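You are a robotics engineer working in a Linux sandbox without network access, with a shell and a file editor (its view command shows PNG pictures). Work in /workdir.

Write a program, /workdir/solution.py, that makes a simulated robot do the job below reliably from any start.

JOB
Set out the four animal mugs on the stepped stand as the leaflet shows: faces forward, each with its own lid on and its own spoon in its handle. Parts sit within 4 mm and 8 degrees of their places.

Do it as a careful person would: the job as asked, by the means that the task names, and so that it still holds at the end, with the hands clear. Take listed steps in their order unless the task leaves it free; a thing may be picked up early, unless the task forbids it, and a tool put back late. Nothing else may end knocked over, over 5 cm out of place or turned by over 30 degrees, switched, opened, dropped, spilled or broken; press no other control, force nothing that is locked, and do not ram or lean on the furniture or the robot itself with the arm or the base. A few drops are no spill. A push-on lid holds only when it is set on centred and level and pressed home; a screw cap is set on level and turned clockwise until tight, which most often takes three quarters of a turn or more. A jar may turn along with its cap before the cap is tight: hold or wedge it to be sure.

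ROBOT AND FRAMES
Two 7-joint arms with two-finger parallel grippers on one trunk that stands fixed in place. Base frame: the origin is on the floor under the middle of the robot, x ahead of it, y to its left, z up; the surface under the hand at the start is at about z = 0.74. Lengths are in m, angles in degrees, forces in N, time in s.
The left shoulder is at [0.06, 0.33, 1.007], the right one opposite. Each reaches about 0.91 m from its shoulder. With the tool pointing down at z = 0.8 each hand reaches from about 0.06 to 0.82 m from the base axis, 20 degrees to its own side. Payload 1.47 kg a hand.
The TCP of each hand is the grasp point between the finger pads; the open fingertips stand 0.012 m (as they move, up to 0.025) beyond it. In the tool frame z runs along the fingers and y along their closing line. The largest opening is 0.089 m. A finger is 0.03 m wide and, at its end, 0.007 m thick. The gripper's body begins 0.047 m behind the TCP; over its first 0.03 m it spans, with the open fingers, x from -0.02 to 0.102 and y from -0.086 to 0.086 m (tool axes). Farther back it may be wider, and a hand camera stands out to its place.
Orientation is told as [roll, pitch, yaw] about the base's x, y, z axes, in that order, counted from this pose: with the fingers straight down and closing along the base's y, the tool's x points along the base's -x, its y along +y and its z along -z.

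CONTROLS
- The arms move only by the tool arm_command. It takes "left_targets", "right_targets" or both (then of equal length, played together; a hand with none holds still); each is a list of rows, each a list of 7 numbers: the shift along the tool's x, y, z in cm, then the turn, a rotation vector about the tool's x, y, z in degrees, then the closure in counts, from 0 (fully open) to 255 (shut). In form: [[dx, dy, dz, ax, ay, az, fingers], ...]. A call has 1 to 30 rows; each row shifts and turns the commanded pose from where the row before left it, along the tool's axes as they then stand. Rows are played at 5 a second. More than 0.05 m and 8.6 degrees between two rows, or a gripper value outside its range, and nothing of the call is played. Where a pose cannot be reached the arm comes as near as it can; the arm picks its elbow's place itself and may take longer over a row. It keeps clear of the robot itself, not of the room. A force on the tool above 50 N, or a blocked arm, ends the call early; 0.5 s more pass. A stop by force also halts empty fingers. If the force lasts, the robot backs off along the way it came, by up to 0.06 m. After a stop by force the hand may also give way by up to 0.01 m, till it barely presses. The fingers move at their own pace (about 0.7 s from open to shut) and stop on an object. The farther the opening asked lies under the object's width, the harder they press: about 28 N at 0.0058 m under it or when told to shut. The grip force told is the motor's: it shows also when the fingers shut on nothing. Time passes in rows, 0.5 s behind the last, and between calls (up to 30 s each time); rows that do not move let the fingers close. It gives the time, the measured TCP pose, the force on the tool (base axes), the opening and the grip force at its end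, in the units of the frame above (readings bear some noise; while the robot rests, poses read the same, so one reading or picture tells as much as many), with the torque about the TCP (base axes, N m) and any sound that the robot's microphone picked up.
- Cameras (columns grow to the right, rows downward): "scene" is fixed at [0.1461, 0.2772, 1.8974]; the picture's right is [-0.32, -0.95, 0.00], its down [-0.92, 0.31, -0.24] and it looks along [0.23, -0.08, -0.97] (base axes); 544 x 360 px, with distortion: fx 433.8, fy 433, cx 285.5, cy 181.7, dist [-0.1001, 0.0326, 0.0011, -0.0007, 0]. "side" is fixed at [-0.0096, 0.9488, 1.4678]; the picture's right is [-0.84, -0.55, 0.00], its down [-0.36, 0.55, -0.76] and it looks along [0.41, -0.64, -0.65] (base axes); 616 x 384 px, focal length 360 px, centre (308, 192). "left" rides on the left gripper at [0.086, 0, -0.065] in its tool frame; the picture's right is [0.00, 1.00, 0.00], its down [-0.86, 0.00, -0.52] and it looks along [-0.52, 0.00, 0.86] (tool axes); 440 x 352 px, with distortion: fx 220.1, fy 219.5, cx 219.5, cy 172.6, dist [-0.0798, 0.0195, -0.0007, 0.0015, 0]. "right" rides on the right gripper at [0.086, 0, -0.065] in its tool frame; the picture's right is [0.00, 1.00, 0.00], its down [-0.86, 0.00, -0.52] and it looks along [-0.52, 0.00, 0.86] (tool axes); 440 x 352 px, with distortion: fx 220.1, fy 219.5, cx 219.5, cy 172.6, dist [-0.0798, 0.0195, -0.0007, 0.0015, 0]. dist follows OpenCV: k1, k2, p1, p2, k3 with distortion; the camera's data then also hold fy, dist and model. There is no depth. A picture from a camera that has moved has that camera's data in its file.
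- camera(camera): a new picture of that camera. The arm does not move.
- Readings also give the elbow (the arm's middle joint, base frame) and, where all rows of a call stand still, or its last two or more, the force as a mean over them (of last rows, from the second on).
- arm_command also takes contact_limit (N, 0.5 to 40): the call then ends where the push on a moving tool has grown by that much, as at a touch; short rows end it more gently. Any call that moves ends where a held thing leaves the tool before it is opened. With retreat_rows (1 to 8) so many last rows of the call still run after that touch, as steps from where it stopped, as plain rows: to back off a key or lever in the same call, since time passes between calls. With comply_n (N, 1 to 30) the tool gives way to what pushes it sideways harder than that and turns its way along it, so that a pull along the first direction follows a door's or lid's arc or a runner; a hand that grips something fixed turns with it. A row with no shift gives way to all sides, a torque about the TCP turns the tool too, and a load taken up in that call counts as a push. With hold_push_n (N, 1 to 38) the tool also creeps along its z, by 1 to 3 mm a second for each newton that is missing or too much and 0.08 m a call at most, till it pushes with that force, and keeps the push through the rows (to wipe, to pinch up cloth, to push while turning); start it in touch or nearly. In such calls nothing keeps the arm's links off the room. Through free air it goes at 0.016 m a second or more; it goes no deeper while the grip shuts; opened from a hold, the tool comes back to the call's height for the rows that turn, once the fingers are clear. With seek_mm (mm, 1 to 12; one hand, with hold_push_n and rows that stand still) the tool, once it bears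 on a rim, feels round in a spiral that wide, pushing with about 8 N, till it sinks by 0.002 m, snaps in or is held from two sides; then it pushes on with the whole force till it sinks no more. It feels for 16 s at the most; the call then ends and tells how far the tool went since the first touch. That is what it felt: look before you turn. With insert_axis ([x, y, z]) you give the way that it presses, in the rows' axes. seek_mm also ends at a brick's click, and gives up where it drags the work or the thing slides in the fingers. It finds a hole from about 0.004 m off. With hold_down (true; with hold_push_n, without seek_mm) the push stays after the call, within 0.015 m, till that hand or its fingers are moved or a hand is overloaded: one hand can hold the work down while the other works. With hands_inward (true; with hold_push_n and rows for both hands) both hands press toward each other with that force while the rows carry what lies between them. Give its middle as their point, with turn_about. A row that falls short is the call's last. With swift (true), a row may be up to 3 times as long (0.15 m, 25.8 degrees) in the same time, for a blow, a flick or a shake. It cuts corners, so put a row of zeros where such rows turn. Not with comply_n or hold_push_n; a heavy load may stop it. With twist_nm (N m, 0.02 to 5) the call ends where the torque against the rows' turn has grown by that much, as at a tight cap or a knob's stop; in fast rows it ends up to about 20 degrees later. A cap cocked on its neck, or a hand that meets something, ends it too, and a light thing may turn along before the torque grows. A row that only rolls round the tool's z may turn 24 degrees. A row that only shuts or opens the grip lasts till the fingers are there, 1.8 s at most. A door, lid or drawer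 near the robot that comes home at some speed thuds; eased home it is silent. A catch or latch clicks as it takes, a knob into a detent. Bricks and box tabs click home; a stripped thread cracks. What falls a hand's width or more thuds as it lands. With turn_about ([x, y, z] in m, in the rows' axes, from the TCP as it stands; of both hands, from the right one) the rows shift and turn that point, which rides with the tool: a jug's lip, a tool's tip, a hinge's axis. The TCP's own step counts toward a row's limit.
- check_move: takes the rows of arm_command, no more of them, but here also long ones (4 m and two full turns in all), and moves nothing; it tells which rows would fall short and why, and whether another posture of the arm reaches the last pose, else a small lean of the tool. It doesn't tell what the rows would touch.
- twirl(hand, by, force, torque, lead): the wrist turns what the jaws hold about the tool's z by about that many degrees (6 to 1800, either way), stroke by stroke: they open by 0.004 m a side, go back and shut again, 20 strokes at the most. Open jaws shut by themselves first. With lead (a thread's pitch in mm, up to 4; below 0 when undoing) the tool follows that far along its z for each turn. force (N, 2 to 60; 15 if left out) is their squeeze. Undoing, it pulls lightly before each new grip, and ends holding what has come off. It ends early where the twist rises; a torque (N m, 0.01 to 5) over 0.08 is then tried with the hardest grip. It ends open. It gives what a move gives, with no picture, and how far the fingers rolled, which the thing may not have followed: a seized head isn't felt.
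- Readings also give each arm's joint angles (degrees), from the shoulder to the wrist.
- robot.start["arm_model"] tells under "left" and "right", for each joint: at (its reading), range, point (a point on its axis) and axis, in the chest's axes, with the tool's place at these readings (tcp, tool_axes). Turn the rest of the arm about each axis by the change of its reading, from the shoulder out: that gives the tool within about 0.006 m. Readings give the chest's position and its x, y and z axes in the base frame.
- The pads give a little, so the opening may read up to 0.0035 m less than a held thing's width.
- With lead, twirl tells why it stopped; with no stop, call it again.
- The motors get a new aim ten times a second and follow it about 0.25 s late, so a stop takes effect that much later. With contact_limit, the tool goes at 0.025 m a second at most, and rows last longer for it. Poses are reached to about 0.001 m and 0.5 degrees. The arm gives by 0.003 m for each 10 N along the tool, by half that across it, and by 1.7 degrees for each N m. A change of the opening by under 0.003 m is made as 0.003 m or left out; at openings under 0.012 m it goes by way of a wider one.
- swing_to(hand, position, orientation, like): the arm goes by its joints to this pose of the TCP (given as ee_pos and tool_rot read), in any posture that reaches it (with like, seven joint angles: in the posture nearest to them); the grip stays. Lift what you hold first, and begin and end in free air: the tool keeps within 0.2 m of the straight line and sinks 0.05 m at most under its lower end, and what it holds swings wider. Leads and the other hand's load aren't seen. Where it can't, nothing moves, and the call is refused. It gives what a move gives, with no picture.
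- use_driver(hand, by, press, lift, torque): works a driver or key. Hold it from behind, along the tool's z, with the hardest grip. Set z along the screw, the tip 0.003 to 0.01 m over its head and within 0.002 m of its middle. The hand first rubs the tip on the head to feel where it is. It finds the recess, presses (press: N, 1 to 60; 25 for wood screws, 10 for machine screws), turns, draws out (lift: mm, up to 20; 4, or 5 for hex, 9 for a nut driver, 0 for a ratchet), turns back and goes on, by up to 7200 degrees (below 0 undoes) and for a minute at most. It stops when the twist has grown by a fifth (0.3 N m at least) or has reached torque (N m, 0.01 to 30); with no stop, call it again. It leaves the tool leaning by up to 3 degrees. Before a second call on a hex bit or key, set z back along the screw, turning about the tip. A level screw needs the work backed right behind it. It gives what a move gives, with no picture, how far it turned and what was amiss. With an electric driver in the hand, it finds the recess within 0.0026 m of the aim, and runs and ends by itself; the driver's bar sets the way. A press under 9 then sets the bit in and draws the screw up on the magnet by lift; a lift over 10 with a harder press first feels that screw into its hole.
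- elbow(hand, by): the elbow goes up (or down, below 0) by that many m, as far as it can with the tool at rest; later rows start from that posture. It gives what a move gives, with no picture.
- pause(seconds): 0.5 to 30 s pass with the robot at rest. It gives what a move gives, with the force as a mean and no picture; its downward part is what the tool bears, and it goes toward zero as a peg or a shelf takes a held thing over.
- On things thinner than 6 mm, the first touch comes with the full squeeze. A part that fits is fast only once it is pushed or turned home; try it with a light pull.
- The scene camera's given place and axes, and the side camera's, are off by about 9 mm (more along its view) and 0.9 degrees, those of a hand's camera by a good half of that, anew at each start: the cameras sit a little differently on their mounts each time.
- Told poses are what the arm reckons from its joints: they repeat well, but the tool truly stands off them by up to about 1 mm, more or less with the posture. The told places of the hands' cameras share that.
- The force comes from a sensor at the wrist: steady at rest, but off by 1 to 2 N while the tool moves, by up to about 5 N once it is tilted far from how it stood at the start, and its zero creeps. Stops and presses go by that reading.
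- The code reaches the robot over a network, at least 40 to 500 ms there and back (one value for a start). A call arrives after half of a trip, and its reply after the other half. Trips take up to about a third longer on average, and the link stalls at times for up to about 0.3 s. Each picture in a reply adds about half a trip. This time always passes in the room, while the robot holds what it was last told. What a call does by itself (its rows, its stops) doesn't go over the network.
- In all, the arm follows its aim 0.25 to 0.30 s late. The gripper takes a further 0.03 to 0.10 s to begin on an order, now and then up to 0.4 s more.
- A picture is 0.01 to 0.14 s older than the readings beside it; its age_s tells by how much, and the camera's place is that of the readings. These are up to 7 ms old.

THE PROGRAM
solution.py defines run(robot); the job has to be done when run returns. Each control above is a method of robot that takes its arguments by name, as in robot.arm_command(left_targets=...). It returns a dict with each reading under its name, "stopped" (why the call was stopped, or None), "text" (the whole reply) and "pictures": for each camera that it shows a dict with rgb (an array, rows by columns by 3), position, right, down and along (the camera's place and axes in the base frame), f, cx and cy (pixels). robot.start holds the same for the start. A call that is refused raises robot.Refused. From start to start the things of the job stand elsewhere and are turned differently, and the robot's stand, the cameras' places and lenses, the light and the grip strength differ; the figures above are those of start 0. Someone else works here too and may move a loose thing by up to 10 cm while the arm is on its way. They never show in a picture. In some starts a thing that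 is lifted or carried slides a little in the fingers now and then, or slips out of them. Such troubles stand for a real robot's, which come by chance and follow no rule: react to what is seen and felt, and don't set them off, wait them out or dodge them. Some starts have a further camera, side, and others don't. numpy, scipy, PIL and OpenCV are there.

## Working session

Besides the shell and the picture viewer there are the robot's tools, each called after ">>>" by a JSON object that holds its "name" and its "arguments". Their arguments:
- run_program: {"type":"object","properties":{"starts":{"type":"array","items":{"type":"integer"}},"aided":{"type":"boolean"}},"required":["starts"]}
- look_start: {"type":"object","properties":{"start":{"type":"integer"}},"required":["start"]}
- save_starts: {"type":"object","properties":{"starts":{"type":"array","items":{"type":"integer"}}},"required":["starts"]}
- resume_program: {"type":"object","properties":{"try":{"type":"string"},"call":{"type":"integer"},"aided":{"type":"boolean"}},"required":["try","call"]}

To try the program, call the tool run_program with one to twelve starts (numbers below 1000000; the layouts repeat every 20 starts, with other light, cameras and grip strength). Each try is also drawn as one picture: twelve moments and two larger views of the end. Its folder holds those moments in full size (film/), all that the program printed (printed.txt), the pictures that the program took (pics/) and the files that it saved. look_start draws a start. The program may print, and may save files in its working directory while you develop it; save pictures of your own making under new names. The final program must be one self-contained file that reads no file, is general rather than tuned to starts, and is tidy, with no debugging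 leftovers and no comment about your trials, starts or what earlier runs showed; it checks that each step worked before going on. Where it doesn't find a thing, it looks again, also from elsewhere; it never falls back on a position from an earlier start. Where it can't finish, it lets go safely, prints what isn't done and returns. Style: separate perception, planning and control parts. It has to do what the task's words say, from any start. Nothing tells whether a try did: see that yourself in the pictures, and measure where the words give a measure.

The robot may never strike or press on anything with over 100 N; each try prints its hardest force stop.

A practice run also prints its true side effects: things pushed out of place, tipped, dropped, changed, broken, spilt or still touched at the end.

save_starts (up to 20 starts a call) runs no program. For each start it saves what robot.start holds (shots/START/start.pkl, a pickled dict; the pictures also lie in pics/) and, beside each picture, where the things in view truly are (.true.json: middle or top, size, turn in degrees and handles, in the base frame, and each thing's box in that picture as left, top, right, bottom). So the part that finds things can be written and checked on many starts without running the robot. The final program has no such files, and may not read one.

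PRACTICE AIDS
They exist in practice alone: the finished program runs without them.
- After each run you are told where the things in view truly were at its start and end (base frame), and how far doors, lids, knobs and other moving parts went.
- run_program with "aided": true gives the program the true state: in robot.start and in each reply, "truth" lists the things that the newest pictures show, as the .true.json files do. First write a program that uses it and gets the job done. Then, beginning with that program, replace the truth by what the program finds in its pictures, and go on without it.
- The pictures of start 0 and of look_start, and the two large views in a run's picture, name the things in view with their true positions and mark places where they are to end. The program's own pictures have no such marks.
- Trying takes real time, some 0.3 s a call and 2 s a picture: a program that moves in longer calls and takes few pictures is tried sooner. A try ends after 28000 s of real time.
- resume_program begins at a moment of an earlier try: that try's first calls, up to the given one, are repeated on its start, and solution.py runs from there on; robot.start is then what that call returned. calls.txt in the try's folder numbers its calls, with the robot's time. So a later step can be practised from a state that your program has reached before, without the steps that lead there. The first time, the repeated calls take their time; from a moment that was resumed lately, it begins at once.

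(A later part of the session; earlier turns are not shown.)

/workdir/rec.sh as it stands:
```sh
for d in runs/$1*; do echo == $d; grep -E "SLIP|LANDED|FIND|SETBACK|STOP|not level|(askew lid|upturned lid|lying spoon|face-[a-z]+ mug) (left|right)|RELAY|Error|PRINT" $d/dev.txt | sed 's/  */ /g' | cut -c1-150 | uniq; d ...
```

>>> {"name": "run_program", "arguments": {"starts": [420,423,426,429,432,435], "aided": true}}

```text
start 420: the program ran to its end; ended at 661 s after 417 calls; force stops 0; side effects: none; picture: runs/043_start420/film.png
truly, at the start (base frame, m): stepped mug stand middle [0.39, 0.209, 0.773], turned -89.0 degrees; bunny mug middle [0.286, 0.487, 0.776], turned -118.0 degrees; bunny lid middle [0.303, -0.253, 0.762], turned 124.0 degrees; pink china spoon middle [0.489, -0.064, 0.803], turned -90.0 degrees; frog mug middle [0.587, 0.589, 0.776], turned 134.0 degrees; frog lid middle [0.262, -0.033, 0.758], turned -83.0 degrees; green china spoon middle [0.489, -0.168, 0.803], turned -90.0 degrees; fox mug middle [0.445, 0.481, 0.776], turned -123.0 degrees; fox lid middle [0.387, -0.134, 0.758], turned -82.0 degrees; orange china spoon middle [0.489, -0.116, 0.803], turned -90.0 degrees; koala mug middle [0.333, 0.696, 0.776], turned -18.0 degrees; koala lid middle [0.655, -0.025, 0.758], turned -176.0 degrees; grey china spoon middle [0.489, -0.012, 0.803], turned -90.0 degrees; spoon block middle [0.49, -0.09, 0.758], turned -90.0 degrees; mug display leaflet middle [0.734, 0.259, 0.873], turned -84.0 degrees
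truly, at the end (base frame, m): stepped mug stand middle [0.39, 0.209, 0.773], turned -89.0 degrees; bunny mug middle [0.448, 0.288, 0.838], turned -89.0 degrees; bunny lid middle [0.303, -0.253, 0.762], turned 124.0 degrees; pink china spoon middle [0.489, -0.064, 0.803], turned -90.0 degrees; frog mug middle [0.451, 0.133, 0.838], turned -89.0 degrees; frog lid middle [0.262, -0.033, 0.758], turned -83.0 degrees; green china spoon middle [0.489, -0.168, 0.803], turned -90.0 degrees; fox mug middle [0.333, 0.286, 0.8], turned -88.0 degrees; fox lid middle [0.387, -0.134, 0.758], turned -82.0 degrees; orange china spoon middle [0.489, -0.116, 0.803], turned -90.0 degrees; koala mug middle [0.336, 0.13, 0.8], turned -89.0 degrees; koala lid middle [0.655, -0.025, 0.758], turned -176.0 degrees; grey china spoon middle [0.489, -0.012, 0.803], turned -90.0 degrees; red glass pane middle [0.355, -0.645, 0.794], turned -90.0 degrees; red glass pane middle [0.355, -0.725, 0.794], turned -90.0 degrees; red glass pane middle [0.355, -0.805, 0.794], turned -90.0 degrees
All parts are in their places.

start 423: the program ran to its end; ended at 550 s after 342 calls; force stops 0; side effects: none; picture: runs/043_start423/film.png
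truly, at the start (base frame, m): stepped mug stand middle [0.385, 0.16, 0.773], turned -90.0 degrees; bunny mug middle [0.273, 0.386, 0.776], turned -94.0 degrees; bunny lid middle [0.573, 0.027, 0.762], turned -43.0 degrees; pink china spoon middle [0.452, -0.098, 0.803], turned -101.0 degrees; frog mug middle [0.444, 0.543, 0.776], turned -53.0 degrees; frog lid middle [0.323, -0.111, 0.758], turned -35.0 degrees; green china spoon middle [0.432, -0.2, 0.803], turned -101.0 degrees; fox mug middle [0.583, 0.392, 0.776], turned 39.0 degrees; fox lid middle [0.563, -0.089, 0.758], turned -5.0 degrees; orange china spoon middle [0.442, -0.149, 0.803], turned -101.0 degrees; koala mug middle [0.295, 0.539, 0.776], turned 64.0 degrees; koala lid middle [0.298, -0.252, 0.758], turned -117.0 degrees; grey china spoon middle [0.461, -0.047, 0.803], turned -101.0 degrees; spoon block middle [0.448, -0.123, 0.758], turned -101.0 degrees
truly, at the end (base frame, m): stepped mug stand middle [0.385, 0.16, 0.773], turned -90.0 degrees; bunny mug middle [0.447, 0.237, 0.838], turned -91.0 degrees; bunny lid middle [0.573, 0.027, 0.762], turned -43.0 degrees; pink china spoon middle [0.452, -0.098, 0.803], turned -101.0 degrees; frog mug middle [0.444, 0.081, 0.838], turned -89.0 degrees; frog lid middle [0.323, -0.111, 0.758], turned -35.0 degrees; green china spoon middle [0.432, -0.2, 0.803], turned -101.0 degrees; fox mug middle [0.33, 0.238, 0.8], turned -90.0 degrees; fox lid middle [0.563, -0.089, 0.758], turned -5.0 degrees; orange china spoon middle [0.442, -0.149, 0.803], turned -101.0 degrees; koala mug middle [0.33, 0.082, 0.8], turned -90.0 degrees; koala lid middle [0.298, -0.252, 0.758], turned -117.0 degrees; grey china spoon middle [0.461, -0.047, 0.803], turned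 -101.0 degrees; red glass pane middle [0.355, -0.695, 0.794], turned -90.0 degrees; red glass pane middle [0.355, -0.775, 0.794], turned -90.0 degrees; red glass pane middle [0.355, -0.855, 0.794], turned -90.0 degrees
All parts are in their places.

start 426: the program ran to its end; ended at 3611 s after 2244 calls; force stops 0; side effects: none; picture: runs/043_start426/film.png
truly, at the start (base frame, m): stepped mug stand middle [0.562, 0.244, 0.773], turned -11.0 degrees; bunny mug middle [0.381, 0.515, 0.776], turned -110.0 degrees; bunny lid middle [0.497, -0.113, 0.762], turned -130.0 degrees; pink china spoon middle [0.649, -0.028, 0.803], turned -99.0 degrees; frog mug middle [0.656, 0.609, 0.776], turned -148.0 degrees; frog lid middle [0.371, 0.031, 0.758], turned -89.0 degrees; green china spoon middle [0.633, -0.131, 0.803], turned -99.0 degrees; fox mug middle [0.53, 0.547, 0.776], turned -85.0 degrees; fox lid middle [0.376, -0.085, 0.758], turned -69.0 degrees; orange china spoon middle [0.641, -0.079, 0.803], turned -99.0 degrees; koala mug middle [0.445, 0.712, 0.776], turned -36.0 degrees; koala lid middle [0.541, 0.024, 0.758], turned -98.0 degrees; grey china spoon middle [0.658, 0.023, 0.803], turned -99.0 degrees; spoon block middle [0.647, -0.054, 0.758], turned -99.0 degrees
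truly, at the end (base frame, m): stepped mug stand middle [0.562, 0.244, 0.773], turned -11.0 degrees; bunny mug middle [0.327, 0.398, 0.769], turned 83.0 degrees; bunny lid middle [0.497, -0.113, 0.762], turned -130.0 degrees; pink china spoon middle [0.649, -0.028, 0.803], turned -99.0 degrees; frog mug middle [0.651, 0.288, 0.838], turned -11.0 degrees; frog lid middle [0.371, 0.031, 0.758], turned -89.0 degrees; green china spoon middle [0.633, -0.131, 0.803], turned -99.0 degrees; fox mug middle [0.476, 0.205, 0.8], turned -11.0 degrees; fox lid middle [0.376, -0.085, 0.758], turned -69.0 degrees; orange china spoon middle [0.641, -0.079, 0.803], turned -99.0 degrees; koala mug middle [0.538, 0.39, 0.789], turned -101.0 degrees; koala lid middle [0.541, 0.024, 0.758], turned -98.0 degrees; grey china spoon middle [0.658, 0.023, 0.803], turned -99.0 degrees; red glass pane middle [0.455, -0.675, 0.794], turned -90.0 degrees; red glass pane middle [0.455, -0.595, 0.794], turned -90.0 degrees; red glass pane middle [0.455, -0.755, 0.794], turned -90.0 degrees
Not in place: the bunny mug (no way to take the bunny face-down mug)
Not in place: the koala mug (no way to take the koala face-up mug)

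start 429: the program ran to its end; ended at 3953 s after 2193 calls; force stops 1, the hardest at 50 N; side effects: none; picture: runs/043_start429/film.png
truly, at the start (base frame, m): stepped mug stand middle [0.491, 0.306, 0.773], turned -174.0 degrees; bunny mug middle [0.267, 0.376, 0.776], turned 83.0 degrees; bunny lid middle [0.424, -0.072, 0.762], turned -75.0 degrees; pink china spoon middle [0.557, 0.065, 0.803], turned -109.0 degrees; frog mug middle [0.497, 0.694, 0.776], turned 166.0 degrees; frog lid middle [0.278, 0.08, 0.758], turned -93.0 degrees; green china spoon middle [0.523, -0.034, 0.803], turned -109.0 degrees; fox mug middle [0.562, 0.535, 0.776], turned 134.0 degrees; fox lid middle [0.314, -0.055, 0.758], turned -178.0 degrees; orange china spoon middle [0.54, 0.015, 0.803], turned -109.0 degrees; koala mug middle [0.31, 0.653, 0.776], turned -109.0 degrees; koala lid middle [0.396, 0.045, 0.758], turned -83.0 degrees; grey china spoon middle [0.574, 0.114, 0.803], turned -109.0 degrees; spoon block middle [0.55, 0.039, 0.758], turned -109.0 degrees; mug display leaflet middle [0.778, 0.302, 0.873], turned -91.0 degrees
truly, at the end (base frame, m): stepped mug stand middle [0.491, 0.306, 0.773], turned -174.0 degrees; bunny mug middle [0.573, 0.255, 0.838], turned -174.0 degrees; bunny lid middle [0.424, -0.072, 0.762], turned -75.0 degrees; pink china spoon middle [0.557, 0.065, 0.803], turned -109.0 degrees; frog mug middle [0.422, 0.238, 0.838], turned -174.0 degrees; frog lid middle [0.278, 0.08, 0.758], turned -93.0 degrees; green china spoon middle [0.523, -0.034, 0.803], turned -109.0 degrees; fox mug middle [0.456, 0.44, 0.793], turned -134.0 degrees; fox lid middle [0.314, -0.055, 0.758], turned -178.0 degrees; orange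 china spoon middle [0.54, 0.015, 0.803], turned -109.0 degrees; koala mug middle [0.409, 0.352, 0.8], turned -173.0 degrees; koala lid middle [0.396, 0.045, 0.758], turned -83.0 degrees; grey china spoon middle [0.574, 0.114, 0.803], turned -109.0 degrees; red glass pane middle [0.355, -0.625, 0.794], turned -90.0 degrees; red glass pane middle [0.355, -0.705, 0.794], turned -90.0 degrees; red glass pane middle [0.355, -0.545, 0.794], turned -90.0 degrees
Not in place: the fox mug (the fox face-up mug was not as expected)

start 432: the program ran to its end; ended at 3546 s after 1759 calls; force stops 0; side effects: none; picture: runs/043_start432/film.png
truly, at the start (base frame, m): stepped mug stand middle [0.383, 0.202, 0.773], turned -91.0 degrees; bunny mug middle [0.402, 0.49, 0.776], turned -4.0 degrees; bunny lid middle [0.579, 0.117, 0.762], turned 85.0 degrees; pink china spoon middle [0.489, -0.064, 0.803], turned -90.0 degrees; frog mug middle [0.441, 0.669, 0.776], turned -127.0 degrees; frog lid middle [0.26, -0.142, 0.758], turned 80.0 degrees; green china spoon middle [0.489, -0.168, 0.803], turned -90.0 degrees; fox mug middle [0.565, 0.481, 0.776], turned 13.0 degrees; fox lid middle [0.375, -0.151, 0.758], turned -130.0 degrees; orange china spoon middle [0.489, -0.116, 0.803], turned -90.0 degrees; koala mug middle [0.25, 0.695, 0.776], turned 78.0 degrees; koala lid middle [0.371, -0.026, 0.758], turned -79.0 degrees; grey china spoon middle [0.489, -0.012, 0.803], turned -90.0 degrees; spoon block middle [0.49, -0.09, 0.758], turned -90.0 degrees; mug display leaflet middle [0.762, 0.272, 0.873], turned -85.0 degrees
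truly, at the end (base frame, m): stepped mug stand middle [0.383, 0.202, 0.773], turned -91.0 degrees; bunny mug middle [0.445, 0.278, 0.838], turned -91.0 degrees; bunny lid middle [0.579, 0.117, 0.762], turned 85.0 degrees; pink china spoon middle [0.489, -0.064, 0.803], turned -90.0 degrees; frog mug middle [0.442, 0.123, 0.838], turned -91.0 degrees; frog lid middle [0.26, -0.142, 0.758], turned 80.0 degrees; green china spoon middle [0.489, -0.168, 0.803], turned -90.0 degrees; fox mug middle [0.33, 0.282, 0.8], turned -91.0 degrees; fox lid middle [0.375, -0.151, 0.758], turned -130.0 degrees; orange china spoon middle [0.489, -0.116, 0.803], turned -90.0 degrees; koala mug middle [0.28, 0.382, 0.793], turned -85.0 degrees; koala lid middle [0.371, -0.026, 0.758], turned -79.0 degrees; grey china spoon middle [0.489, -0.012, 0.803], turned -90.0 degrees; red glass pane middle [0.355, -0.645, 0.794], turned -90.0 degrees; red glass pane middle [0.355, -0.725, 0.794], turned -90.0 degrees; pane rack middle [0.405, -0.725, 0.751], turned -90.0 degrees
Not in place: the koala mug (the koala face-down mug was not as expected)

start 435: the program ran to its end; ended at 2943 s after 1671 calls; force stops 0; side effects: none; picture: runs/043_start435/film.png
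truly, at the start (base frame, m): stepped mug stand middle [0.429, 0.178, 0.773], turned -7.0 degrees; bunny mug middle [0.315, 0.397, 0.776], turned -124.0 degrees; bunny lid middle [0.305, -0.311, 0.762], turned 85.0 degrees; pink china spoon middle [0.473, -0.098, 0.803], turned -88.0 degrees; frog mug middle [0.434, 0.596, 0.776], turned -100.0 degrees; frog lid middle [0.589, -0.133, 0.758], turned 111.0 degrees; green china spoon middle [0.477, -0.202, 0.803], turned -88.0 degrees; fox mug middle [0.506, 0.387, 0.776], turned -175.0 degrees; fox lid middle [0.37, -0.141, 0.758], turned 30.0 degrees; orange china spoon middle [0.475, -0.15, 0.803], turned -88.0 degrees; koala mug middle [0.293, 0.602, 0.776], turned 109.0 degrees; koala lid middle [0.281, -0.02, 0.758], turned 177.0 degrees; grey china spoon middle [0.472, -0.046, 0.803], turned -88.0 degrees; mug display leaflet middle [0.711, 0.174, 0.873], turned -92.0 degrees; spoon block middle [0.476, -0.124, 0.758], turned -88.0 degrees
truly, at the end (base frame, m): stepped mug stand middle [0.429, 0.178, 0.773], turned -7.0 degrees; bunny mug middle [0.368, 0.479, 0.776], turned 45.0 degrees; bunny lid middle [0.305, -0.311, 0.762], turned 85.0 degrees; pink china spoon middle [0.473, -0.098, 0.803], turned -88.0 degrees; frog mug middle [0.514, 0.228, 0.838], turned -7.0 degrees; frog lid middle [0.589, -0.133, 0.758], turned 111.0 degrees; green china spoon middle [0.477, -0.202, 0.803], turned -88.0 degrees; fox mug middle [0.346, 0.132, 0.8], turned -7.0 degrees; fox lid middle [0.37, -0.141, 0.758], turned 30.0 degrees; orange china spoon middle [0.475, -0.15, 0.803], turned -88.0 degrees; koala mug middle [0.436, 0.491, 0.776], turned 71.0 degrees; koala lid middle [0.281, -0.02, 0.758], turned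 177.0 degrees; grey china spoon middle [0.472, -0.046, 0.803], turned -88.0 degrees; red glass pane middle [0.355, -0.695, 0.794], turned -90.0 degrees; red glass pane middle [0.355, -0.775, 0.794], turned -90.0 degrees; red glass pane middle [0.355, -0.855, 0.794], turned -90.0 degrees
Not in place: the bunny mug (the fingers did not come around the bunny mug)
Not in place: the koala mug (not found)
```

```bash
cd /workdir && bash rec.sh 043
```

```text
== runs/043_start420
SLIP frog mug n86 p19 [558.2 288.1 916.7]
 SETBACK move n94 p19: the frog mug was not as expected
 n101 p21 FIND_AGAIN frog mug d[-180.8 234.6 0. 0. -0. 98.1] err[ 0.3 -0.6 0. -141.4]
LANDED [('frog mug', [0.575, 0.288, 0.776], 0)]
 SETBACK move n104 p22: the frog mug has turned
SLIP koala mug n163 p35 [ 388.3 198. 1030.7]
 SETBACK move n170 p35: the koala mug was not as expected
 n177 p37 FIND_AGAIN koala mug OTHER WAY UP
LANDED [('koala mug', [0.304, 0.179, 0.796], 95)]
koala face-down mug right grasp[ 0. -34. -90.] w0.074 cost4.8 t 309.6
 SETBACK move n194 p40: the right hand fell short of its pose
koala face-down mug right grasp[ 0. -34. -90.] w0.074 cost5.1 t 336.8
 SETBACK move n211 p43: the right hand fell short of its pose
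koala face-down mug right grasp[ 0. -34. -90.] w0.074 cost6.1 t 364.1
 SETBACK move n228 p46: the right hand fell short of its pose
koala face-down mug left grasp[ 0. 0. -90.] w0.074 cost4.2 RELAY t 391.3
koala face-down mug left grasp[ 0. -34. -90.] w0.074 cost1.2 t 459.7
SLIP fox mug n317 p64 [426.6 410.7 941.4]
 SETBACK move n325 p64: the fox mug was not as expected
 n332 p66 FIND_AGAIN fox mug OTHER WAY UP
LANDED [('fox mug', [0.344, 0.506, 0.769], 91)]
fox face-down mug left grasp[-0. 45. 90.] w0.074 cost3.2 t 546.0
PRINT All parts are in their places.
== runs/043_start423
 SETBACK move n80 p19: the frog mug was not as expected
 n89 p21 FIND_AGAIN frog mug d[64.6 48. 0. -0. -0. -5. ] err[ 0.4 -0.7 0. 0.5]
SLIP frog mug n102 p23 [463. 125.8 891.5]
 SETBACK move n108 p23: the frog mug was not as expected
 n115 p25 FIND_AGAIN frog mug d[ 319.8 -313.3 62. -0. 0. -66.7] err[-0.3 1.3 -4. 0.3]
LANDED [('frog mug', [0.402, 0.086, 0.842], 0)]
SLIP bunny mug n155 p33 [435.2 268.2 926.2]
 SETBACK move n162 p33: the bunny mug was not as expected
 n170 p35 FIND_AGAIN bunny mug d[137.8 178.2 62. 0. 0. 2. ] err[ 0.7 0.5 -0. -0.1]
LANDED [('bunny mug', [0.441, 0.236, 0.838], 0)]
SLIP koala mug n207 p42 [ 387.9 204.1 1004.8]
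 SETBACK move n214 p42: the koala mug was not as expected
 n221 p44 FIND_AGAIN koala mug OTHER WAY UP
LANDED [('koala mug', [0.303, 0.148, 0.794], 91)]
koala face-down mug left grasp[ 0. 0. 90.] w0.074 cost4.5 RELAY t 378.5
koala face-down mug left grasp[ 0. -34. -90.] w0.074 cost1.2 t 436.9
PRINT All parts are in their places.
== runs/043_start426
SLIP frog mug n84 p19 [678.4 434.2 883.9]
 SETBACK move n92 p19: the frog mug was not as expected
 n100 p21 FIND_AGAIN frog mug OTHER WAY UP
LANDED [('frog mug', [0.553, 0.459, 0.769], 91)]
frog face-down mug left grasp[ 0. 34. 90.] w0.074 cost2.4 RELAY t 186.8
frog face-down mug left grasp[ 0. -34. -90.] w0.074 cost1.2 t 239.6
 STOP 151 frog_mug:rescue/put_aside/move/lift stopped in row 5 (left hand): the held thing left the tool; the commanded pose is now the measured one
 SETBACK move n156 p33: the frog face-down mug was not as expected
 n164 p35 FIND_AGAIN frog face-down mug d[-2.3 8. -0. -0. -0. 5.2] dc[0.6 1.3 0.2] dh[-0.1 -1.8 0.5] tilt91
frog face-down mug left grasp[ 0. -34. -90.] w0.074 cost2.7 t 280.4
SLIP bunny mug n232 p51 [479.3 338.5 924.4]
 SETBACK move n239 p51: the bunny mug was not as expected
 n247 p53 FIND_AGAIN bunny mug d[204.5 119. 62. 0. -0. 133.4] err[-3.9 -0.2 2. -0.2] TILT7
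LANDED [('bunny mug', [0.45, 0.308, 0.843], 7)]
 SETBACK move n255 p55: the bunny mug was not as expected
 n263 p57 FIND_AGAIN bunny mug d[ 5.5 4.2 0. 0. 0. -2.1] err[-0.8 3.1 2. -3. ] TILT7
 SETBACK move n271 p59: the bunny mug was not as expected
 n279 p61 FIND_AGAIN bunny mug d[ 2.7 4. -0. 0. -0. -2.3] err[-1.1 3. 2. -3. ] TILT7
 SETBACK move n291 p63: the bunny mug was not as expected
 n302 p65 FIND_AGAIN bunny mug d[ 2.9 3.8 0. -0. -0. 0. ] err[-1.1 2.6 2. -2.1] TILT7
 SETBACK move n310 p67: the bunny mug was not as expected
 n318 p69 FIND_AGAIN bunny mug d[ 2.8 4.3 0. 0. 0. -1.9] err[-1. 3. 2. -3.] TILT7
 SETBACK move n330 p71: the bunny mug was not as expected
 n341 p73 FIND_AGAIN bunny mug d[ 3.1 3.9 0. -0. -0. 0.3] err[-1. 2.6 2. -2. ] TILT7
SLIP koala mug n354 p75 [622.6 392.2 965.9]
 SETBACK move n362 p75: the koala mug was not as expected
 n417 p89 FIND_AGAIN koala mug OTHER WAY UP
LANDED [('koala mug', [0.534, 0.402, 0.793], 91)]
 SETBACK study n422 p90: the bunny mug was not as expected
 n431 p92 FIND_AGAIN bunny mug d[ 0.4 0.3 0. 0. 0. -1.4] err[-0.6 2.9 2. -3.4] TILT7
 SETBACK move n440 p94: no way to take the koala face-up mug
 SETBACK move n448 p96: no way to take the koala face-up mug
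 SETBACK move n456 p98: no way to take the koala face-up mug
 SETBACK move n464 p100: no way to take the koala face-up mug
SLIP fox mug n476 p102 [542. 369.5 955.8]
 SETBACK move n483 p102: the fox mug was not as expected
 n494 p105 FIND_AGAIN fox mug OTHER WAY UP
LANDED [('fox mug', [0.539, 0.314, 0.834], 89)]
 SETBACK study n497 p106: the bunny mug was not as expected
 n505 p108 FIND_AGAIN bunny mug OTHER WAY UP
fox face-down mug left grasp[ -0. -45. -90.] w0.074 cost0.2 t 823.3
 SETBACK move n520 p112: the fingers did not come around the fox face-down mug
fox face-down mug left grasp[ -0. -45. -90.] w0.074 cost0.8 t 847.2
 SETBACK move n581 p127: no way to take the bunny face-down mug
 SETBACK move n589 p129: no way to take the bunny face-down mug
 SETBACK move n597 p131: no way to take the bunny face-down mug
 SETBACK move n605 p133: no way to take the bunny face-down mug
 SETBACK move n613 p135: no way to take the bunny face-down mug
 SETBACK move n621 p137: no way to take the bunny face-down mug
 SETBACK move n629 p139: no way to take the koala face-up mug
 SETBACK move n637 p141: no way to take the koala face-up mug
 SETBACK move n645 p143: no way to take the koala face-up mug
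 SETBACK move n653 p145: no way to take the koala face-up mug
 SETBACK move n661 p147: no way to take the koala face-up mug
 SETBACK move n669 p149: no way to take the koala face-up mug
 SETBACK move n677 p151: no way to take the bunny face-down mug
 SETBACK move n685 p153: no way to take the bunny face-down mug
 SETBACK move n693 p155: no way to take the bunny face-down mug
 SETBACK move n701 p157: no way to take the bunny face-down mug
 SETBACK move n709 p159: no way to take the bunny face-down mug
 SETBACK move n717 p161: no way to take the bunny face-down mug
 SETBACK move n725 p163: no way to take the koala face-up mug
 SETBACK move n733 p165: no way to take the koala face-up mug
 SETBACK move n741 p167: no way to take the koala face-up mug
 SETBACK move n749 p169: no way to take the koala face-up mug
 SETBACK move n757 p171: no way to take the koala face-up mug
 SETBACK move n765 p173: no way to take the koala face-up mug
 SETBACK move n773 p175: no way to take the bunny face-down mug
 SETBACK move n781 p177: no way to take the bunny face-down mug
 SETBACK move n789 p179: no way to take the bunny face-down mug
 SETBACK move n797 p181: no way to take the bunny face-down mug
 SETBACK move n805 p183: no way to take the bunny face-down mug
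 SETBACK move n813 p185: no way to take the bunny face-down mug
 SETBACK move n821 p187: no way to take the koala face-up mug
 SETBACK move n829 p189: no way to take the koala face-up mug
 SETBACK move n837 p191: no way to take the koala face-up mug
 SETBACK move n845 p193: no way to take the koala face-up mug
 SETBACK move n853 p195: no way to take the koala face-up mug
 SETBACK move n861 p197: no way to take the koala face-up mug
 SETBACK move n869 p199: no way to take the bunny face-down mug
 SETBACK move n877 p201: no way to take the bunny face-down mug
 SETBACK move n885 p203: no way to take the bunny face-down mug
 SETBACK move n893 p205: no way to take the bunny face-down mug
 SETBACK move n901 p207: no way to take the bunny face-down mug
 SETBACK move n909 p209: no way to take the bunny face-down mug
 SETBACK move n917 p211: no way to take the koala face-up mug
 SETBACK move n925 p213: no way to take the koala face-up mug
 SETBACK move n933 p215: no way to take the koala face-up mug
 SETBACK move n941 p217: no way to take the koala face-up mug
 SETBACK move n949 p219: no way to take the koala face-up mug
 SETBACK move n957 p221: no way to take the koala face-up mug
 SETBACK move n965 p223: no way to take the bunny face-down mug
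 SETBACK move n973 p225: no way to take the bunny face-down mug
 SETBACK move n981 p227: no way to take the bunny face-down mug
 SETBACK move n989 p229: no way to take the bunny face-down mug
 SETBACK move n997 p231: no way to take the bunny face-down mug
 SETBACK move n1005 p233: no way to take the bunny face-down mug
 SETBACK move n1013 p235: no way to take the koala face-up mug
 SETBACK move n1021 p237: no way to take the koala face-up mug
 SETBACK move n1029 p239: no way to take the koala face-up mug
 SETBACK move n1037 p241: no way to take the koala face-up mug
 SETBACK move n1045 p243: no way to take the koala face-up mug
 SETBACK move n1053 p245: no way to take the koala face-up mug
 n1068 p249 FIND_AGAIN koala face-up mug d dc[ 7.2 28.8 -19.8] dh[ 27.5 103.7 -69.5] tilt91
 n1077 p251 FIND_AGAIN bunny face-down mug d dc[-2.1 1.1 0.2] dh[ 3.5 0.4 -0.5] tilt92
 SETBACK move n1085 p253: no way to take the bunny face-down mug
 SETBACK move n1093 p255: no way to take the bunny face-down mug
 SETBACK move n1101 p257: no way to take the bunny face-down mug
 SETBACK move n1109 p259: no way to take the bunny face-down mug
 SETBACK move n1117 p261: no way to take the bunny face-down mug
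 SETBACK move n1125 p263: no way to take the bunny face-down mug
 SETBACK move n1132 p265: no way to take the koala face-up mug
 SETBACK move n1140 p267: no way to take the koala face-up mug
 SETBACK move n1148 p269: no way to take the koala face-up mug
 SETBACK move n1156 p271: no way to take the koala face-up mug
 SETBACK move n1164 p273: no way to take the koala face-up mug
 SETBACK move n1172 p275: no way to take the koala face-up mug
 SETBACK move n1179 p277: no way to take the bunny face-down mug
 SETBACK move n1187 p279: no way to take the bunny face-down mug
 SETBACK move n1195 p281: no way to take the bunny face-down mug
 SETBACK move n1203 p283: no way to take the bunny face-down mug
 SETBACK move n1211 p285: no way to take the bunny face-down mug
 SETBACK move n1219 p287: no way to take the bunny face-down mug
 SETBACK move n1226 p289: no way to take the koala face-up mug
 SETBACK move n1234 p291: no way to take the koala face-up mug
 SETBACK move n1242 p293: no way to take the koala face-up mug
 SETBACK move n1250 p295: no way to take the koala face-up mug
 SETBACK move n1258 p297: no way to take the koala face-up mug
 SETBACK move n1266 p299: no way to take the koala face-up mug
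 SETBACK move n1273 p301: no way to take the bunny face-down mug
 SETBACK move n1281 p303: no way to take the bunny face-down mug
 SETBACK move n1289 p305: no way to take the bunny face-down mug
 SETBACK move n1297 p307: no way to take the bunny face-down mug
 SETBACK move n1305 p309: no way to take the bunny face-down mug
 SETBACK move n1313 p311: no way to take the bunny face-down mug
 SETBACK move n1320 p313: no way to take the koala face-up mug
 SETBACK move n1328 p315: no way to take the koala face-up mug
 SETBACK move n1336 p317: no way to take the koala face-up mug
 SETBACK move n1344 p319: no way to take the koala face-up mug
 SETBACK move n1352 p321: no way to take the koala face-up mug
 SETBACK move n1360 p323: no way to take the koala face-up mug
 SETBACK move n1367 p325: no way to take the bunny face-down mug
 SETBACK move n1375 p327: no way to take the bunny face-down mug
 SETBACK move n1383 p329: no way to take the bunny face-down mug
 SETBACK move n1391 p331: no way to take the bunny face-down mug
 SETBACK move n1399 p333: no way to take the bunny face-down mug
 SETBACK move n1407 p335: no way to take the bunny face-down mug
 SETBACK move n1414 p337: no way to take the koala face-up mug
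 SETBACK move n1422 p339: no way to take the koala face-up mug
 SETBACK move n1430 p341: no way to take the koala face-up mug
 SETBACK move n1438 p343: no way to take the koala face-up mug
 SETBACK move n1446 p345: no way to take the koala face-up mug
 SETBACK move n1454 p347: no way to take the koala face-up mug
 SETBACK move n1461 p349: no way to take the bunny face-down mug
 SETBACK move n1469 p351: no way to take the bunny face-down mug
 SETBACK move n1477 p353: no way to take the bunny face-down mug
 SETBACK move n1485 p355: no way to take the bunny face-down mug
 SETBACK move n1493 p357: no way to take the bunny face-down mug
 SETBACK move n1501 p359: no way to take the bunny face-down mug
 SETBACK move n1508 p361: no way to take the koala face-up mug
 SETBACK move n1516 p363: no way to take the koala face-up mug
 SETBACK move n1524 p365: no way to take the koala face-up mug
 SETBACK move n1532 p367: no way to take the koala face-up mug
 SETBACK move n1540 p369: no way to take the koala face-up mug
 SETBACK move n1548 p371: no way to take the koala face-up mug
 SETBACK move n1555 p373: no way to take the bunny face-down mug
 SETBACK move n1563 p375: no way to take the bunny face-down mug
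 SETBACK move n1571 p377: no way to take the bunny face-down mug
 SETBACK move n1579 p379: no way to take the bunny face-down mug
 SETBACK move n1587 p381: no way to take the bunny face-down mug
 SETBACK move n1595 p383: no way to take the bunny face-down mug
 SETBACK move n1602 p385: no way to take the koala face-up mug
 SETBACK move n1610 p387: no way to take the koala face-up mug
 SETBACK move n1618 p389: no way to take the koala face-up mug
 SETBACK move n1626 p391: no way to take the koala face-up mug
 SETBACK move n1634 p393: no way to take the koala face-up mug
 SETBACK move n1642 p395: no way to take the koala face-up mug
 n1659 p399 FIND_AGAIN koala face-up mug d dc[ 6.6 28.6 -19.8] dh[ 25.4 103.8 -69.5] tilt91
 n1668 p401 FIND_AGAIN bunny face-down mug d dc[-1.8 0.8 0.2] dh[ 4.4 0.1 -0.5] tilt92
 SETBACK move n1676 p403: no way to take the bunny face-down mug
 SETBACK move n1684 p405: no way to take the bunny face-down mug
 SETBACK move n1692 p407: no way to take the bunny face-down mug
 SETBACK move n1700 p409: no way to take the bunny face-down mug
 SETBACK move n1708 p411: no way to take the bunny face-down mug
 SETBACK move n1716 p413: no way to take the bunny face-down mug
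 SETBACK move n1723 p415: no way to take the koala face-up mug
 SETBACK move n1731 p417: no way to take the koala face-up mug
 SETBACK move n1739 p419: no way to take the koala face-up mug
 SETBACK move n1747 p421: no way to take the koala face-up mug
 SETBACK move n1755 p423: no way to take the koala face-up mug
 SETBACK move n1763 p425: no way to take the koala face-up mug
 SETBACK move n1770 p427: no way to take the bunny face-down mug
 SETBACK move n1778 p429: no way to take the bunny face-down mug
 SETBACK move n1786 p431: no way to take the bunny face-down mug
 SETBACK move n1794 p433: no way to take the bunny face-down mug
 SETBACK move n1802 p435: no way to take the bunny face-down mug
 SETBACK move n1810 p437: no way to take the bunny face-down mug
< truncated lines 241-738 >
...SETBACK move n514 p122: the fingers did not come around the bunny mug
 STOP 519 bunny_mug:move/reach_for stopped in row 2 (left hand): the force on the tool changed by as much as was asked; the commanded pose now lies on
 SETBACK move n523 p124: the fingers did not come around the bunny mug
 SETBACK study n532 p126: the koala face-down mug was not as expected
 n540 p128 FIND_AGAIN koala face-down mug d[-0.4 0.2 0. 0. -0. 0.3] dc[ 45.9 -371.6 17.2] dh[ 41.9 -375.3 -9.5] tilt0
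 SETBACK study n547 p130: the koala face-down mug was not as expected
 n555 p132 FIND_AGAIN koala face-down mug d[ 0.3 -0.1 0. -0. -0. -0.6] dc[ 45.9 -371.8 17.2] dh[ 42.3 -375.7 -9.5] tilt0
 SETBACK study n562 p134: the koala face-down mug was not as expected
 n570 p136 FIND_AGAIN koala face-down mug d[-0.4 -0.1 0. -0. -0. -0. ] dc[ 45.9 -371.4 17.2] dh[ 42.3 -375.3 -9.5] tilt0
 SETBACK study n577 p138: the koala face-down mug was not as expected
 n585 p140 FIND_AGAIN koala face-down mug d[ 0.6 0.2 0. 0. -0. 0.8] dc[ 45.7 -372. 17.2] dh[ 41.7 -375.7 -9.5] tilt0
 SETBACK study n592 p142: the koala face-down mug was not as expected
 n600 p144 FIND_AGAIN koala face-down mug d[-0.4 0. -0. -0. -0. -1.2] dc[ 46.2 -371.7 17.2] dh[ 42.9 -375.6 -9.5] tilt0
 SETBACK study n607 p146: the koala face-down mug was not as expected
 n615 p148 FIND_AGAIN koala face-down mug d[ 0.4 -0.2 0. 0. -0. 1.1] dc[ 45.6 -371.9 17.2] dh[ 41.5 -375.7 -9.5] tilt0
 SETBACK study n622 p150: the koala face-down mug was not as expected
 n630 p152 FIND_AGAIN koala face-down mug d[-0.1 0.1 0. -0. -0. -1.1] dc[ 46. -371.9 17.2] dh[ 42.7 -375.8 -9.5] tilt0
 SETBACK study n637 p154: the koala face-down mug was not as expected
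 n645 p156 FIND_AGAIN koala face-down mug d[-0.8 0.5 -0. -0. -0. -0.2] dc[ 46.7 -371.2 17.2] dh[ 43.6 -375.2 -9.5] tilt0
 SETBACK study n652 p158: the koala face-down mug was not as expected
 n660 p160 FIND_AGAIN koala face-down mug d[ 1. -0.6 0. -0. -0. 1.1] dc[ 45.6 -372. 17.2] dh[ 41.7 -375.7 -9.5] tilt0
 SETBACK study n667 p162: the koala face-down mug was not as expected
 n675 p164 FIND_AGAIN koala face-down mug d[-0.2 -0. 0. -0. -0. -1.5] dc[ 46.1 -371.9 17.2] dh[ 43.2 -375.9 -9.5] tilt0
 SETBACK study n682 p166: the koala face-down mug was not as expected
 n690 p168 FIND_AGAIN koala face-down mug d[-0.3 0.1 0. -0. -0. 1.1] dc[ 46. -371.5 17.2] dh[ 42.3 -375.4 -9.5] tilt0
 SETBACK study n697 p170: the koala face-down mug was not as expected
 n705 p172 FIND_AGAIN koala face-down mug d[-0.7 0.4 -0. -0. -0. -0.2] dc[ 46.5 -370.9 17.2] dh[ 43. -374.8 -9.5] tilt0
 STOP 710 bunny_mug:move/reach_for stopped in row 2 (left hand): the force on the tool changed by as much as was asked; the commanded pose now lies on
 SETBACK move n714 p174: the fingers did not come around the bunny mug
 STOP 719 bunny_mug:move/reach_for stopped in row 2 (left hand): the force on the tool changed by as much as was asked; the commanded pose now lies on
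 SETBACK move n723 p176: the fingers did not come around the bunny mug
 STOP 728 bunny_mug:move/reach_for stopped in row 2 (left hand): the force on the tool changed by as much as was asked; the commanded pose now lies on
 SETBACK move n732 p178: the fingers did not come around the bunny mug
 STOP 737 bunny_mug:move/reach_for stopped in row 2 (left hand): the force on the tool changed by as much as was asked; the commanded pose now lies on
 SETBACK move n741 p180: the fingers did not come around the bunny mug
 STOP 746 bunny_mug:move/reach_for stopped in row 2 (left hand): the force on the tool changed by as much as was asked; the commanded pose now lies on
 SETBACK move n750 p182: the fingers did not come around the bunny mug
 STOP 755 bunny_mug:move/reach_for stopped in row 2 (left hand): the force on the tool changed by as much as was asked; the commanded pose now lies on
 SETBACK move n759 p184: the fingers did not come around the bunny mug
 SETBACK study n768 p186: the koala face-down mug was not as expected
 n776 p188 FIND_AGAIN koala face-down mug d[-0.7 -0.1 -0. 0. 0. 1.1] dc[ 46.2 -370.1 17.2] dh[ 41.9 -373.8 -9.5] tilt0
 SETBACK study n783 p190: the koala face-down mug was not as expected
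 n791 p192 FIND_AGAIN koala face-down mug d[-0.1 0.1 0. 0. 0. 0.6] dc[ 46.2 -370.1 17.2] dh[ 41.4 -373.6 -9.5] tilt0
 SETBACK study n798 p194: the koala face-down mug was not as expected
 n806 p196 FIND_AGAIN koala face-down mug d[ 1.3 -0.4 -0. -0. -0. -1.8] dc[ 46.1 -371.3 17.2] dh[ 42.6 -375.2 -9.5] tilt0
 SETBACK study n813 p198: the koala face-down mug was not as expected
 n821 p200 FIND_AGAIN koala face-down mug d[-0. -0. -0. 0. -0. 1.2] dc[ 45.7 -371.2 17.2] dh[ 41.5 -374.9 -9.5] tilt0
 SETBACK study n828 p202: the koala face-down mug was not as expected
 n836 p204 FIND_AGAIN koala face-down mug d[ 0.9 0.1 0. -0. -0. -1.6] dc[ 46. -372.3 17.2] dh[ 42.9 -376.2 -9.5] tilt0
 SETBACK study n843 p206: the koala face-down mug was not as expected
 n851 p208 FIND_AGAIN koala face-down mug d[-0.7 0.1 0. -0. -0. 0.6] dc[ 46.1 -371.6 17.2] dh[ 42.5 -375.5 -9.5] tilt0
 SETBACK study n858 p210: the koala face-down mug was not as expected
 n866 p212 FIND_AGAIN koala face-down mug d[ 0.6 -0.1 -0. -0. -0. -0.2] dc[ 45.9 -372.1 17.2] dh[ 42.4 -376. -9.5] tilt0
 SETBACK study n873 p214: the koala face-down mug was not as expected
 n881 p216 FIND_AGAIN koala face-down mug d[-0.6 0.2 0. 0. -0. 1.4] dc[ 45.8 -371.5 17.2] dh[ 41.4 -375.1 -9.5] tilt0
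 SETBACK study n888 p218: the koala face-down mug was not as expected
 n896 p220 FIND_AGAIN koala face-down mug d[-0.6 -0.2 -0. -0. -0. -1.1] dc[ 46. -371. 17.2] dh[ 42.3 -374.8 -9.5] tilt0
 SETBACK study n903 p222: the koala face-down mug was not as expected
 n911 p224 FIND_AGAIN koala face-down mug d[ 0.3 0.3 -0. 0. -0. -0.3] dc[ 46.4 -371.4 17.2] dh[ 42.8 -375.2 -9.5] tilt0
 SETBACK study n918 p226: the koala face-down mug was not as expected
 n926 p228 FIND_AGAIN koala face-down mug d[-0.2 -0.2 -0. 0. -0. 0.6] dc[ 46. -371.1 17.2] dh[ 42. -374.8 -9.5] tilt0
 SETBACK study n933 p230: the koala face-down mug was not as expected
 n941 p232 FIND_AGAIN koala face-down mug d[-0.5 0.1 0. 0. -0. 0.5] dc[ 46. -370.6 17.2] dh[ 41.7 -374.2 -9.5] tilt0
 n956 p236 FIND_AGAIN koala spoon d[ 0. 0. -0. 0. -0. 0.] err[ 0.2 -1.3 -0. -0.3]
 n963 p238 FIND_AGAIN fox spoon d[ 0. 0. 0. 0. -0. 0.] err[ 0.2 -1.2 -0. -0.3]
 n1080 p264 FIND_AGAIN koala face-down mug NOT FOUND
 STOP 1187 bunny_mug:move/reach_for stopped in row 2 (left hand): the force on the tool changed by as much as was asked; the commanded pose now lies o
 SETBACK move n1191 p288: the fingers did not come around the bunny mug
 STOP 1196 bunny_mug:move/reach_for stopped in row 2 (left hand): the force on the tool changed by as much as was asked; the commanded pose now lies o
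 SETBACK move n1200 p290: the fingers did not come around the bunny mug
 STOP 1205 bunny_mug:move/reach_for stopped in row 2 (left hand): the force on the tool changed by as much as was asked; the commanded pose now lies o
 SETBACK move n1209 p292: the fingers did not come around the bunny mug
 STOP 1214 bunny_mug:move/reach_for stopped in row 2 (left hand): the force on the tool changed by as much as was asked; the commanded pose now lies o
 SETBACK move n1218 p294: the fingers did not come around the bunny mug
 STOP 1223 bunny_mug:move/reach_for stopped in row 2 (left hand): the force on the tool changed by as much as was asked; the commanded pose now lies o
 SETBACK move n1227 p296: the fingers did not come around the bunny mug
 STOP 1232 bunny_mug:move/reach_for stopped in row 2 (left hand): the force on the tool changed by as much as was asked; the commanded pose now lies o
 SETBACK move n1236 p298: the fingers did not come around the bunny mug
 STOP 1241 bunny_mug:move/reach_for stopped in row 2 (left hand): the force on the tool changed by as much as was asked; the commanded pose now lies o
 SETBACK move n1245 p300: the fingers did not come around the bunny mug
 STOP 1250 bunny_mug:move/reach_for stopped in row 2 (left hand): the force on the tool changed by as much as was asked; the commanded pose now lies o
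 SETBACK move n1254 p302: the fingers did not come around the bunny mug
 STOP 1259 bunny_mug:move/reach_for stopped in row 2 (left hand): the force on the tool changed by as much as was asked; the commanded pose now lies o
 SETBACK move n1263 p304: the fingers did not come around the bunny mug
 STOP 1268 bunny_mug:move/reach_for stopped in row 2 (left hand): the force on the tool changed by as much as was asked; the commanded pose now lies o
 SETBACK move n1272 p306: the fingers did not come around the bunny mug
 STOP 1277 bunny_mug:move/reach_for stopped in row 2 (left hand): the force on the tool changed by as much as was asked; the commanded pose now lies o
 SETBACK move n1281 p308: the fingers did not come around the bunny mug
 STOP 1286 bunny_mug:move/reach_for stopped in row 2 (left hand): the force on the tool changed by as much as was asked; the commanded pose now lies o
 SETBACK move n1290 p310: the fingers did not come around the bunny mug
 STOP 1295 bunny_mug:move/reach_for stopped in row 2 (left hand): the force on the tool changed by as much as was asked; the commanded pose now lies o
 SETBACK move n1299 p312: the fingers did not come around the bunny mug
 STOP 1304 bunny_mug:move/reach_for stopped in row 2 (left hand): the force on the tool changed by as much as was asked; the commanded pose now lies o
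 SETBACK move n1308 p314: the fingers did not come around the bunny mug
 STOP 1313 bunny_mug:move/reach_for stopped in row 2 (left hand): the force on the tool changed by as much as was asked; the commanded pose now lies o
 SETBACK move n1317 p316: the fingers did not come around the bunny mug
 STOP 1322 bunny_mug:move/reach_for stopped in row 2 (left hand): the force on the tool changed by as much as was asked; the commanded pose now lies o
 SETBACK move n1326 p318: the fingers did not come around the bunny mug
 STOP 1331 bunny_mug:move/reach_for stopped in row 2 (left hand): the force on the tool changed by as much as was asked; the commanded pose now lies o
 SETBACK move n1335 p320: the fingers did not come around the bunny mug
 STOP 1340 bunny_mug:move/reach_for stopped in row 2 (left hand): the force on the tool changed by as much as was asked; the commanded pose now lies o
 SETBACK move n1344 p322: the fingers did not come around the bunny mug
 n1359 p326 FIND_AGAIN koala spoon d[ 0. 0. -0. 0. -0. 0.] err[ 0.2 -1.3 -0. -0.3]
 n1366 p328 FIND_AGAIN fox spoon d[ 0. 0. 0. 0. -0. 0.] err[ 0.2 -1.2 -0. -0.3]
 STOP 1474 bunny_mug:move/reach_for stopped in row 2 (left hand): the force on the tool changed by as much as was asked; the commanded pose now lies o
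 SETBACK move n1478 p352: the fingers did not come around the bunny mug
 STOP 1483 bunny_mug:move/reach_for stopped in row 2 (left hand): the force on the tool changed by as much as was asked; the commanded pose now lies o
 SETBACK move n1487 p354: the fingers did not come around the bunny mug
 STOP 1492 bunny_mug:move/reach_for stopped in row 2 (left hand): the force on the tool changed by as much as was asked; the commanded pose now lies o
 SETBACK move n1496 p356: the fingers did not come around the bunny mug
 STOP 1501 bunny_mug:move/reach_for stopped in row 2 (left hand): the force on the tool changed by as much as was asked; the commanded pose now lies o
 SETBACK move n1505 p358: the fingers did not come around the bunny mug
 STOP 1510 bunny_mug:move/reach_for stopped in row 2 (left hand): the force on the tool changed by as much as was asked; the commanded pose now lies o
 SETBACK move n1514 p360: the fingers did not come around the bunny mug
 STOP 1519 bunny_mug:move/reach_for stopped in row 2 (left hand): the force on the tool changed by as much as was asked; the commanded pose now lies o
 SETBACK move n1523 p362: the fingers did not come around the bunny mug
 STOP 1528 bunny_mug:move/reach_for stopped in row 2 (left hand): the force on the tool changed by as much as was asked; the commanded pose now lies o
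 SETBACK move n1532 p364: the fingers did not come around the bunny mug
 STOP 1537 bunny_mug:move/reach_for stopped in row 2 (left hand): the force on the tool changed by as much as was asked; the commanded pose now lies o
 SETBACK move n1541 p366: the fingers did not come around the bunny mug
 STOP 1546 bunny_mug:move/reach_for stopped in row 2 (left hand): the force on the tool changed by as much as was asked; the commanded pose now lies o
 SETBACK move n1550 p368: the fingers did not come around the bunny mug
 STOP 1555 bunny_mug:move/reach_for stopped in row 2 (left hand): the force on the tool changed by as much as was asked; the commanded pose now lies o
 SETBACK move n1559 p370: the fingers did not come around the bunny mug
 STOP 1564 bunny_mug:move/reach_for stopped in row 2 (left hand): the force on the tool changed by as much as was asked; the commanded pose now lies o
 SETBACK move n1568 p372: the fingers did not come around the bunny mug
 STOP 1573 bunny_mug:move/reach_for stopped in row 2 (left hand): the force on the tool changed by as much as was asked; the commanded pose now lies o
 SETBACK move n1577 p374: the fingers did not come around the bunny mug
 STOP 1582 bunny_mug:move/reach_for stopped in row 2 (left hand): the force on the tool changed by as much as was asked; the commanded pose now lies o
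 SETBACK move n1586 p376: the fingers did not come around the bunny mug
 STOP 1591 bunny_mug:move/reach_for stopped in row 2 (left hand): the force on the tool changed by as much as was asked; the commanded pose now lies o
 SETBACK move n1595 p378: the fingers did not come around the bunny mug
 STOP 1600 bunny_mug:move/reach_for stopped in row 2 (left hand): the force on the tool changed by as much as was asked; the commanded pose now lies o
 SETBACK move n1604 p380: the fingers did not come around the bunny mug
 STOP 1609 bunny_mug:move/reach_for stopped in row 2 (left hand): the force on the tool changed by as much as was asked; the commanded pose now lies o
 SETBACK move n1613 p382: the fingers did not come around the bunny mug
 STOP 1618 bunny_mug:move/reach_for stopped in row 2 (left hand): the force on the tool changed by as much as was asked; the commanded pose now lies o
 SETBACK move n1622 p384: the fingers did not come around the bunny mug
 STOP 1627 bunny_mug:move/reach_for stopped in row 2 (left hand): the force on the tool changed by as much as was asked; the commanded pose now lies o
 SETBACK move n1631 p386: the fingers did not come around the bunny mug
 n1650 p390 FIND_AGAIN frog spoon d[ 0. -0. -0. 0. -0. 0.] err[ 0.2 -1.7 -0. -0.3]
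 n1659 p392 FIND_AGAIN koala spoon d[ 0. 0. -0. 0. -0. 0.] err[ 0.2 -1.3 -0. -0.3]
 n1668 p394 FIND_AGAIN fox spoon d[ 0. 0. 0. 0. -0. 0.] err[ 0.2 -1.2 -0. -0.3]
PRINT Not in place: the bunny mug (the fingers did not come around the bunny mug)
PRINT Not in place: the koala mug (not found)
```

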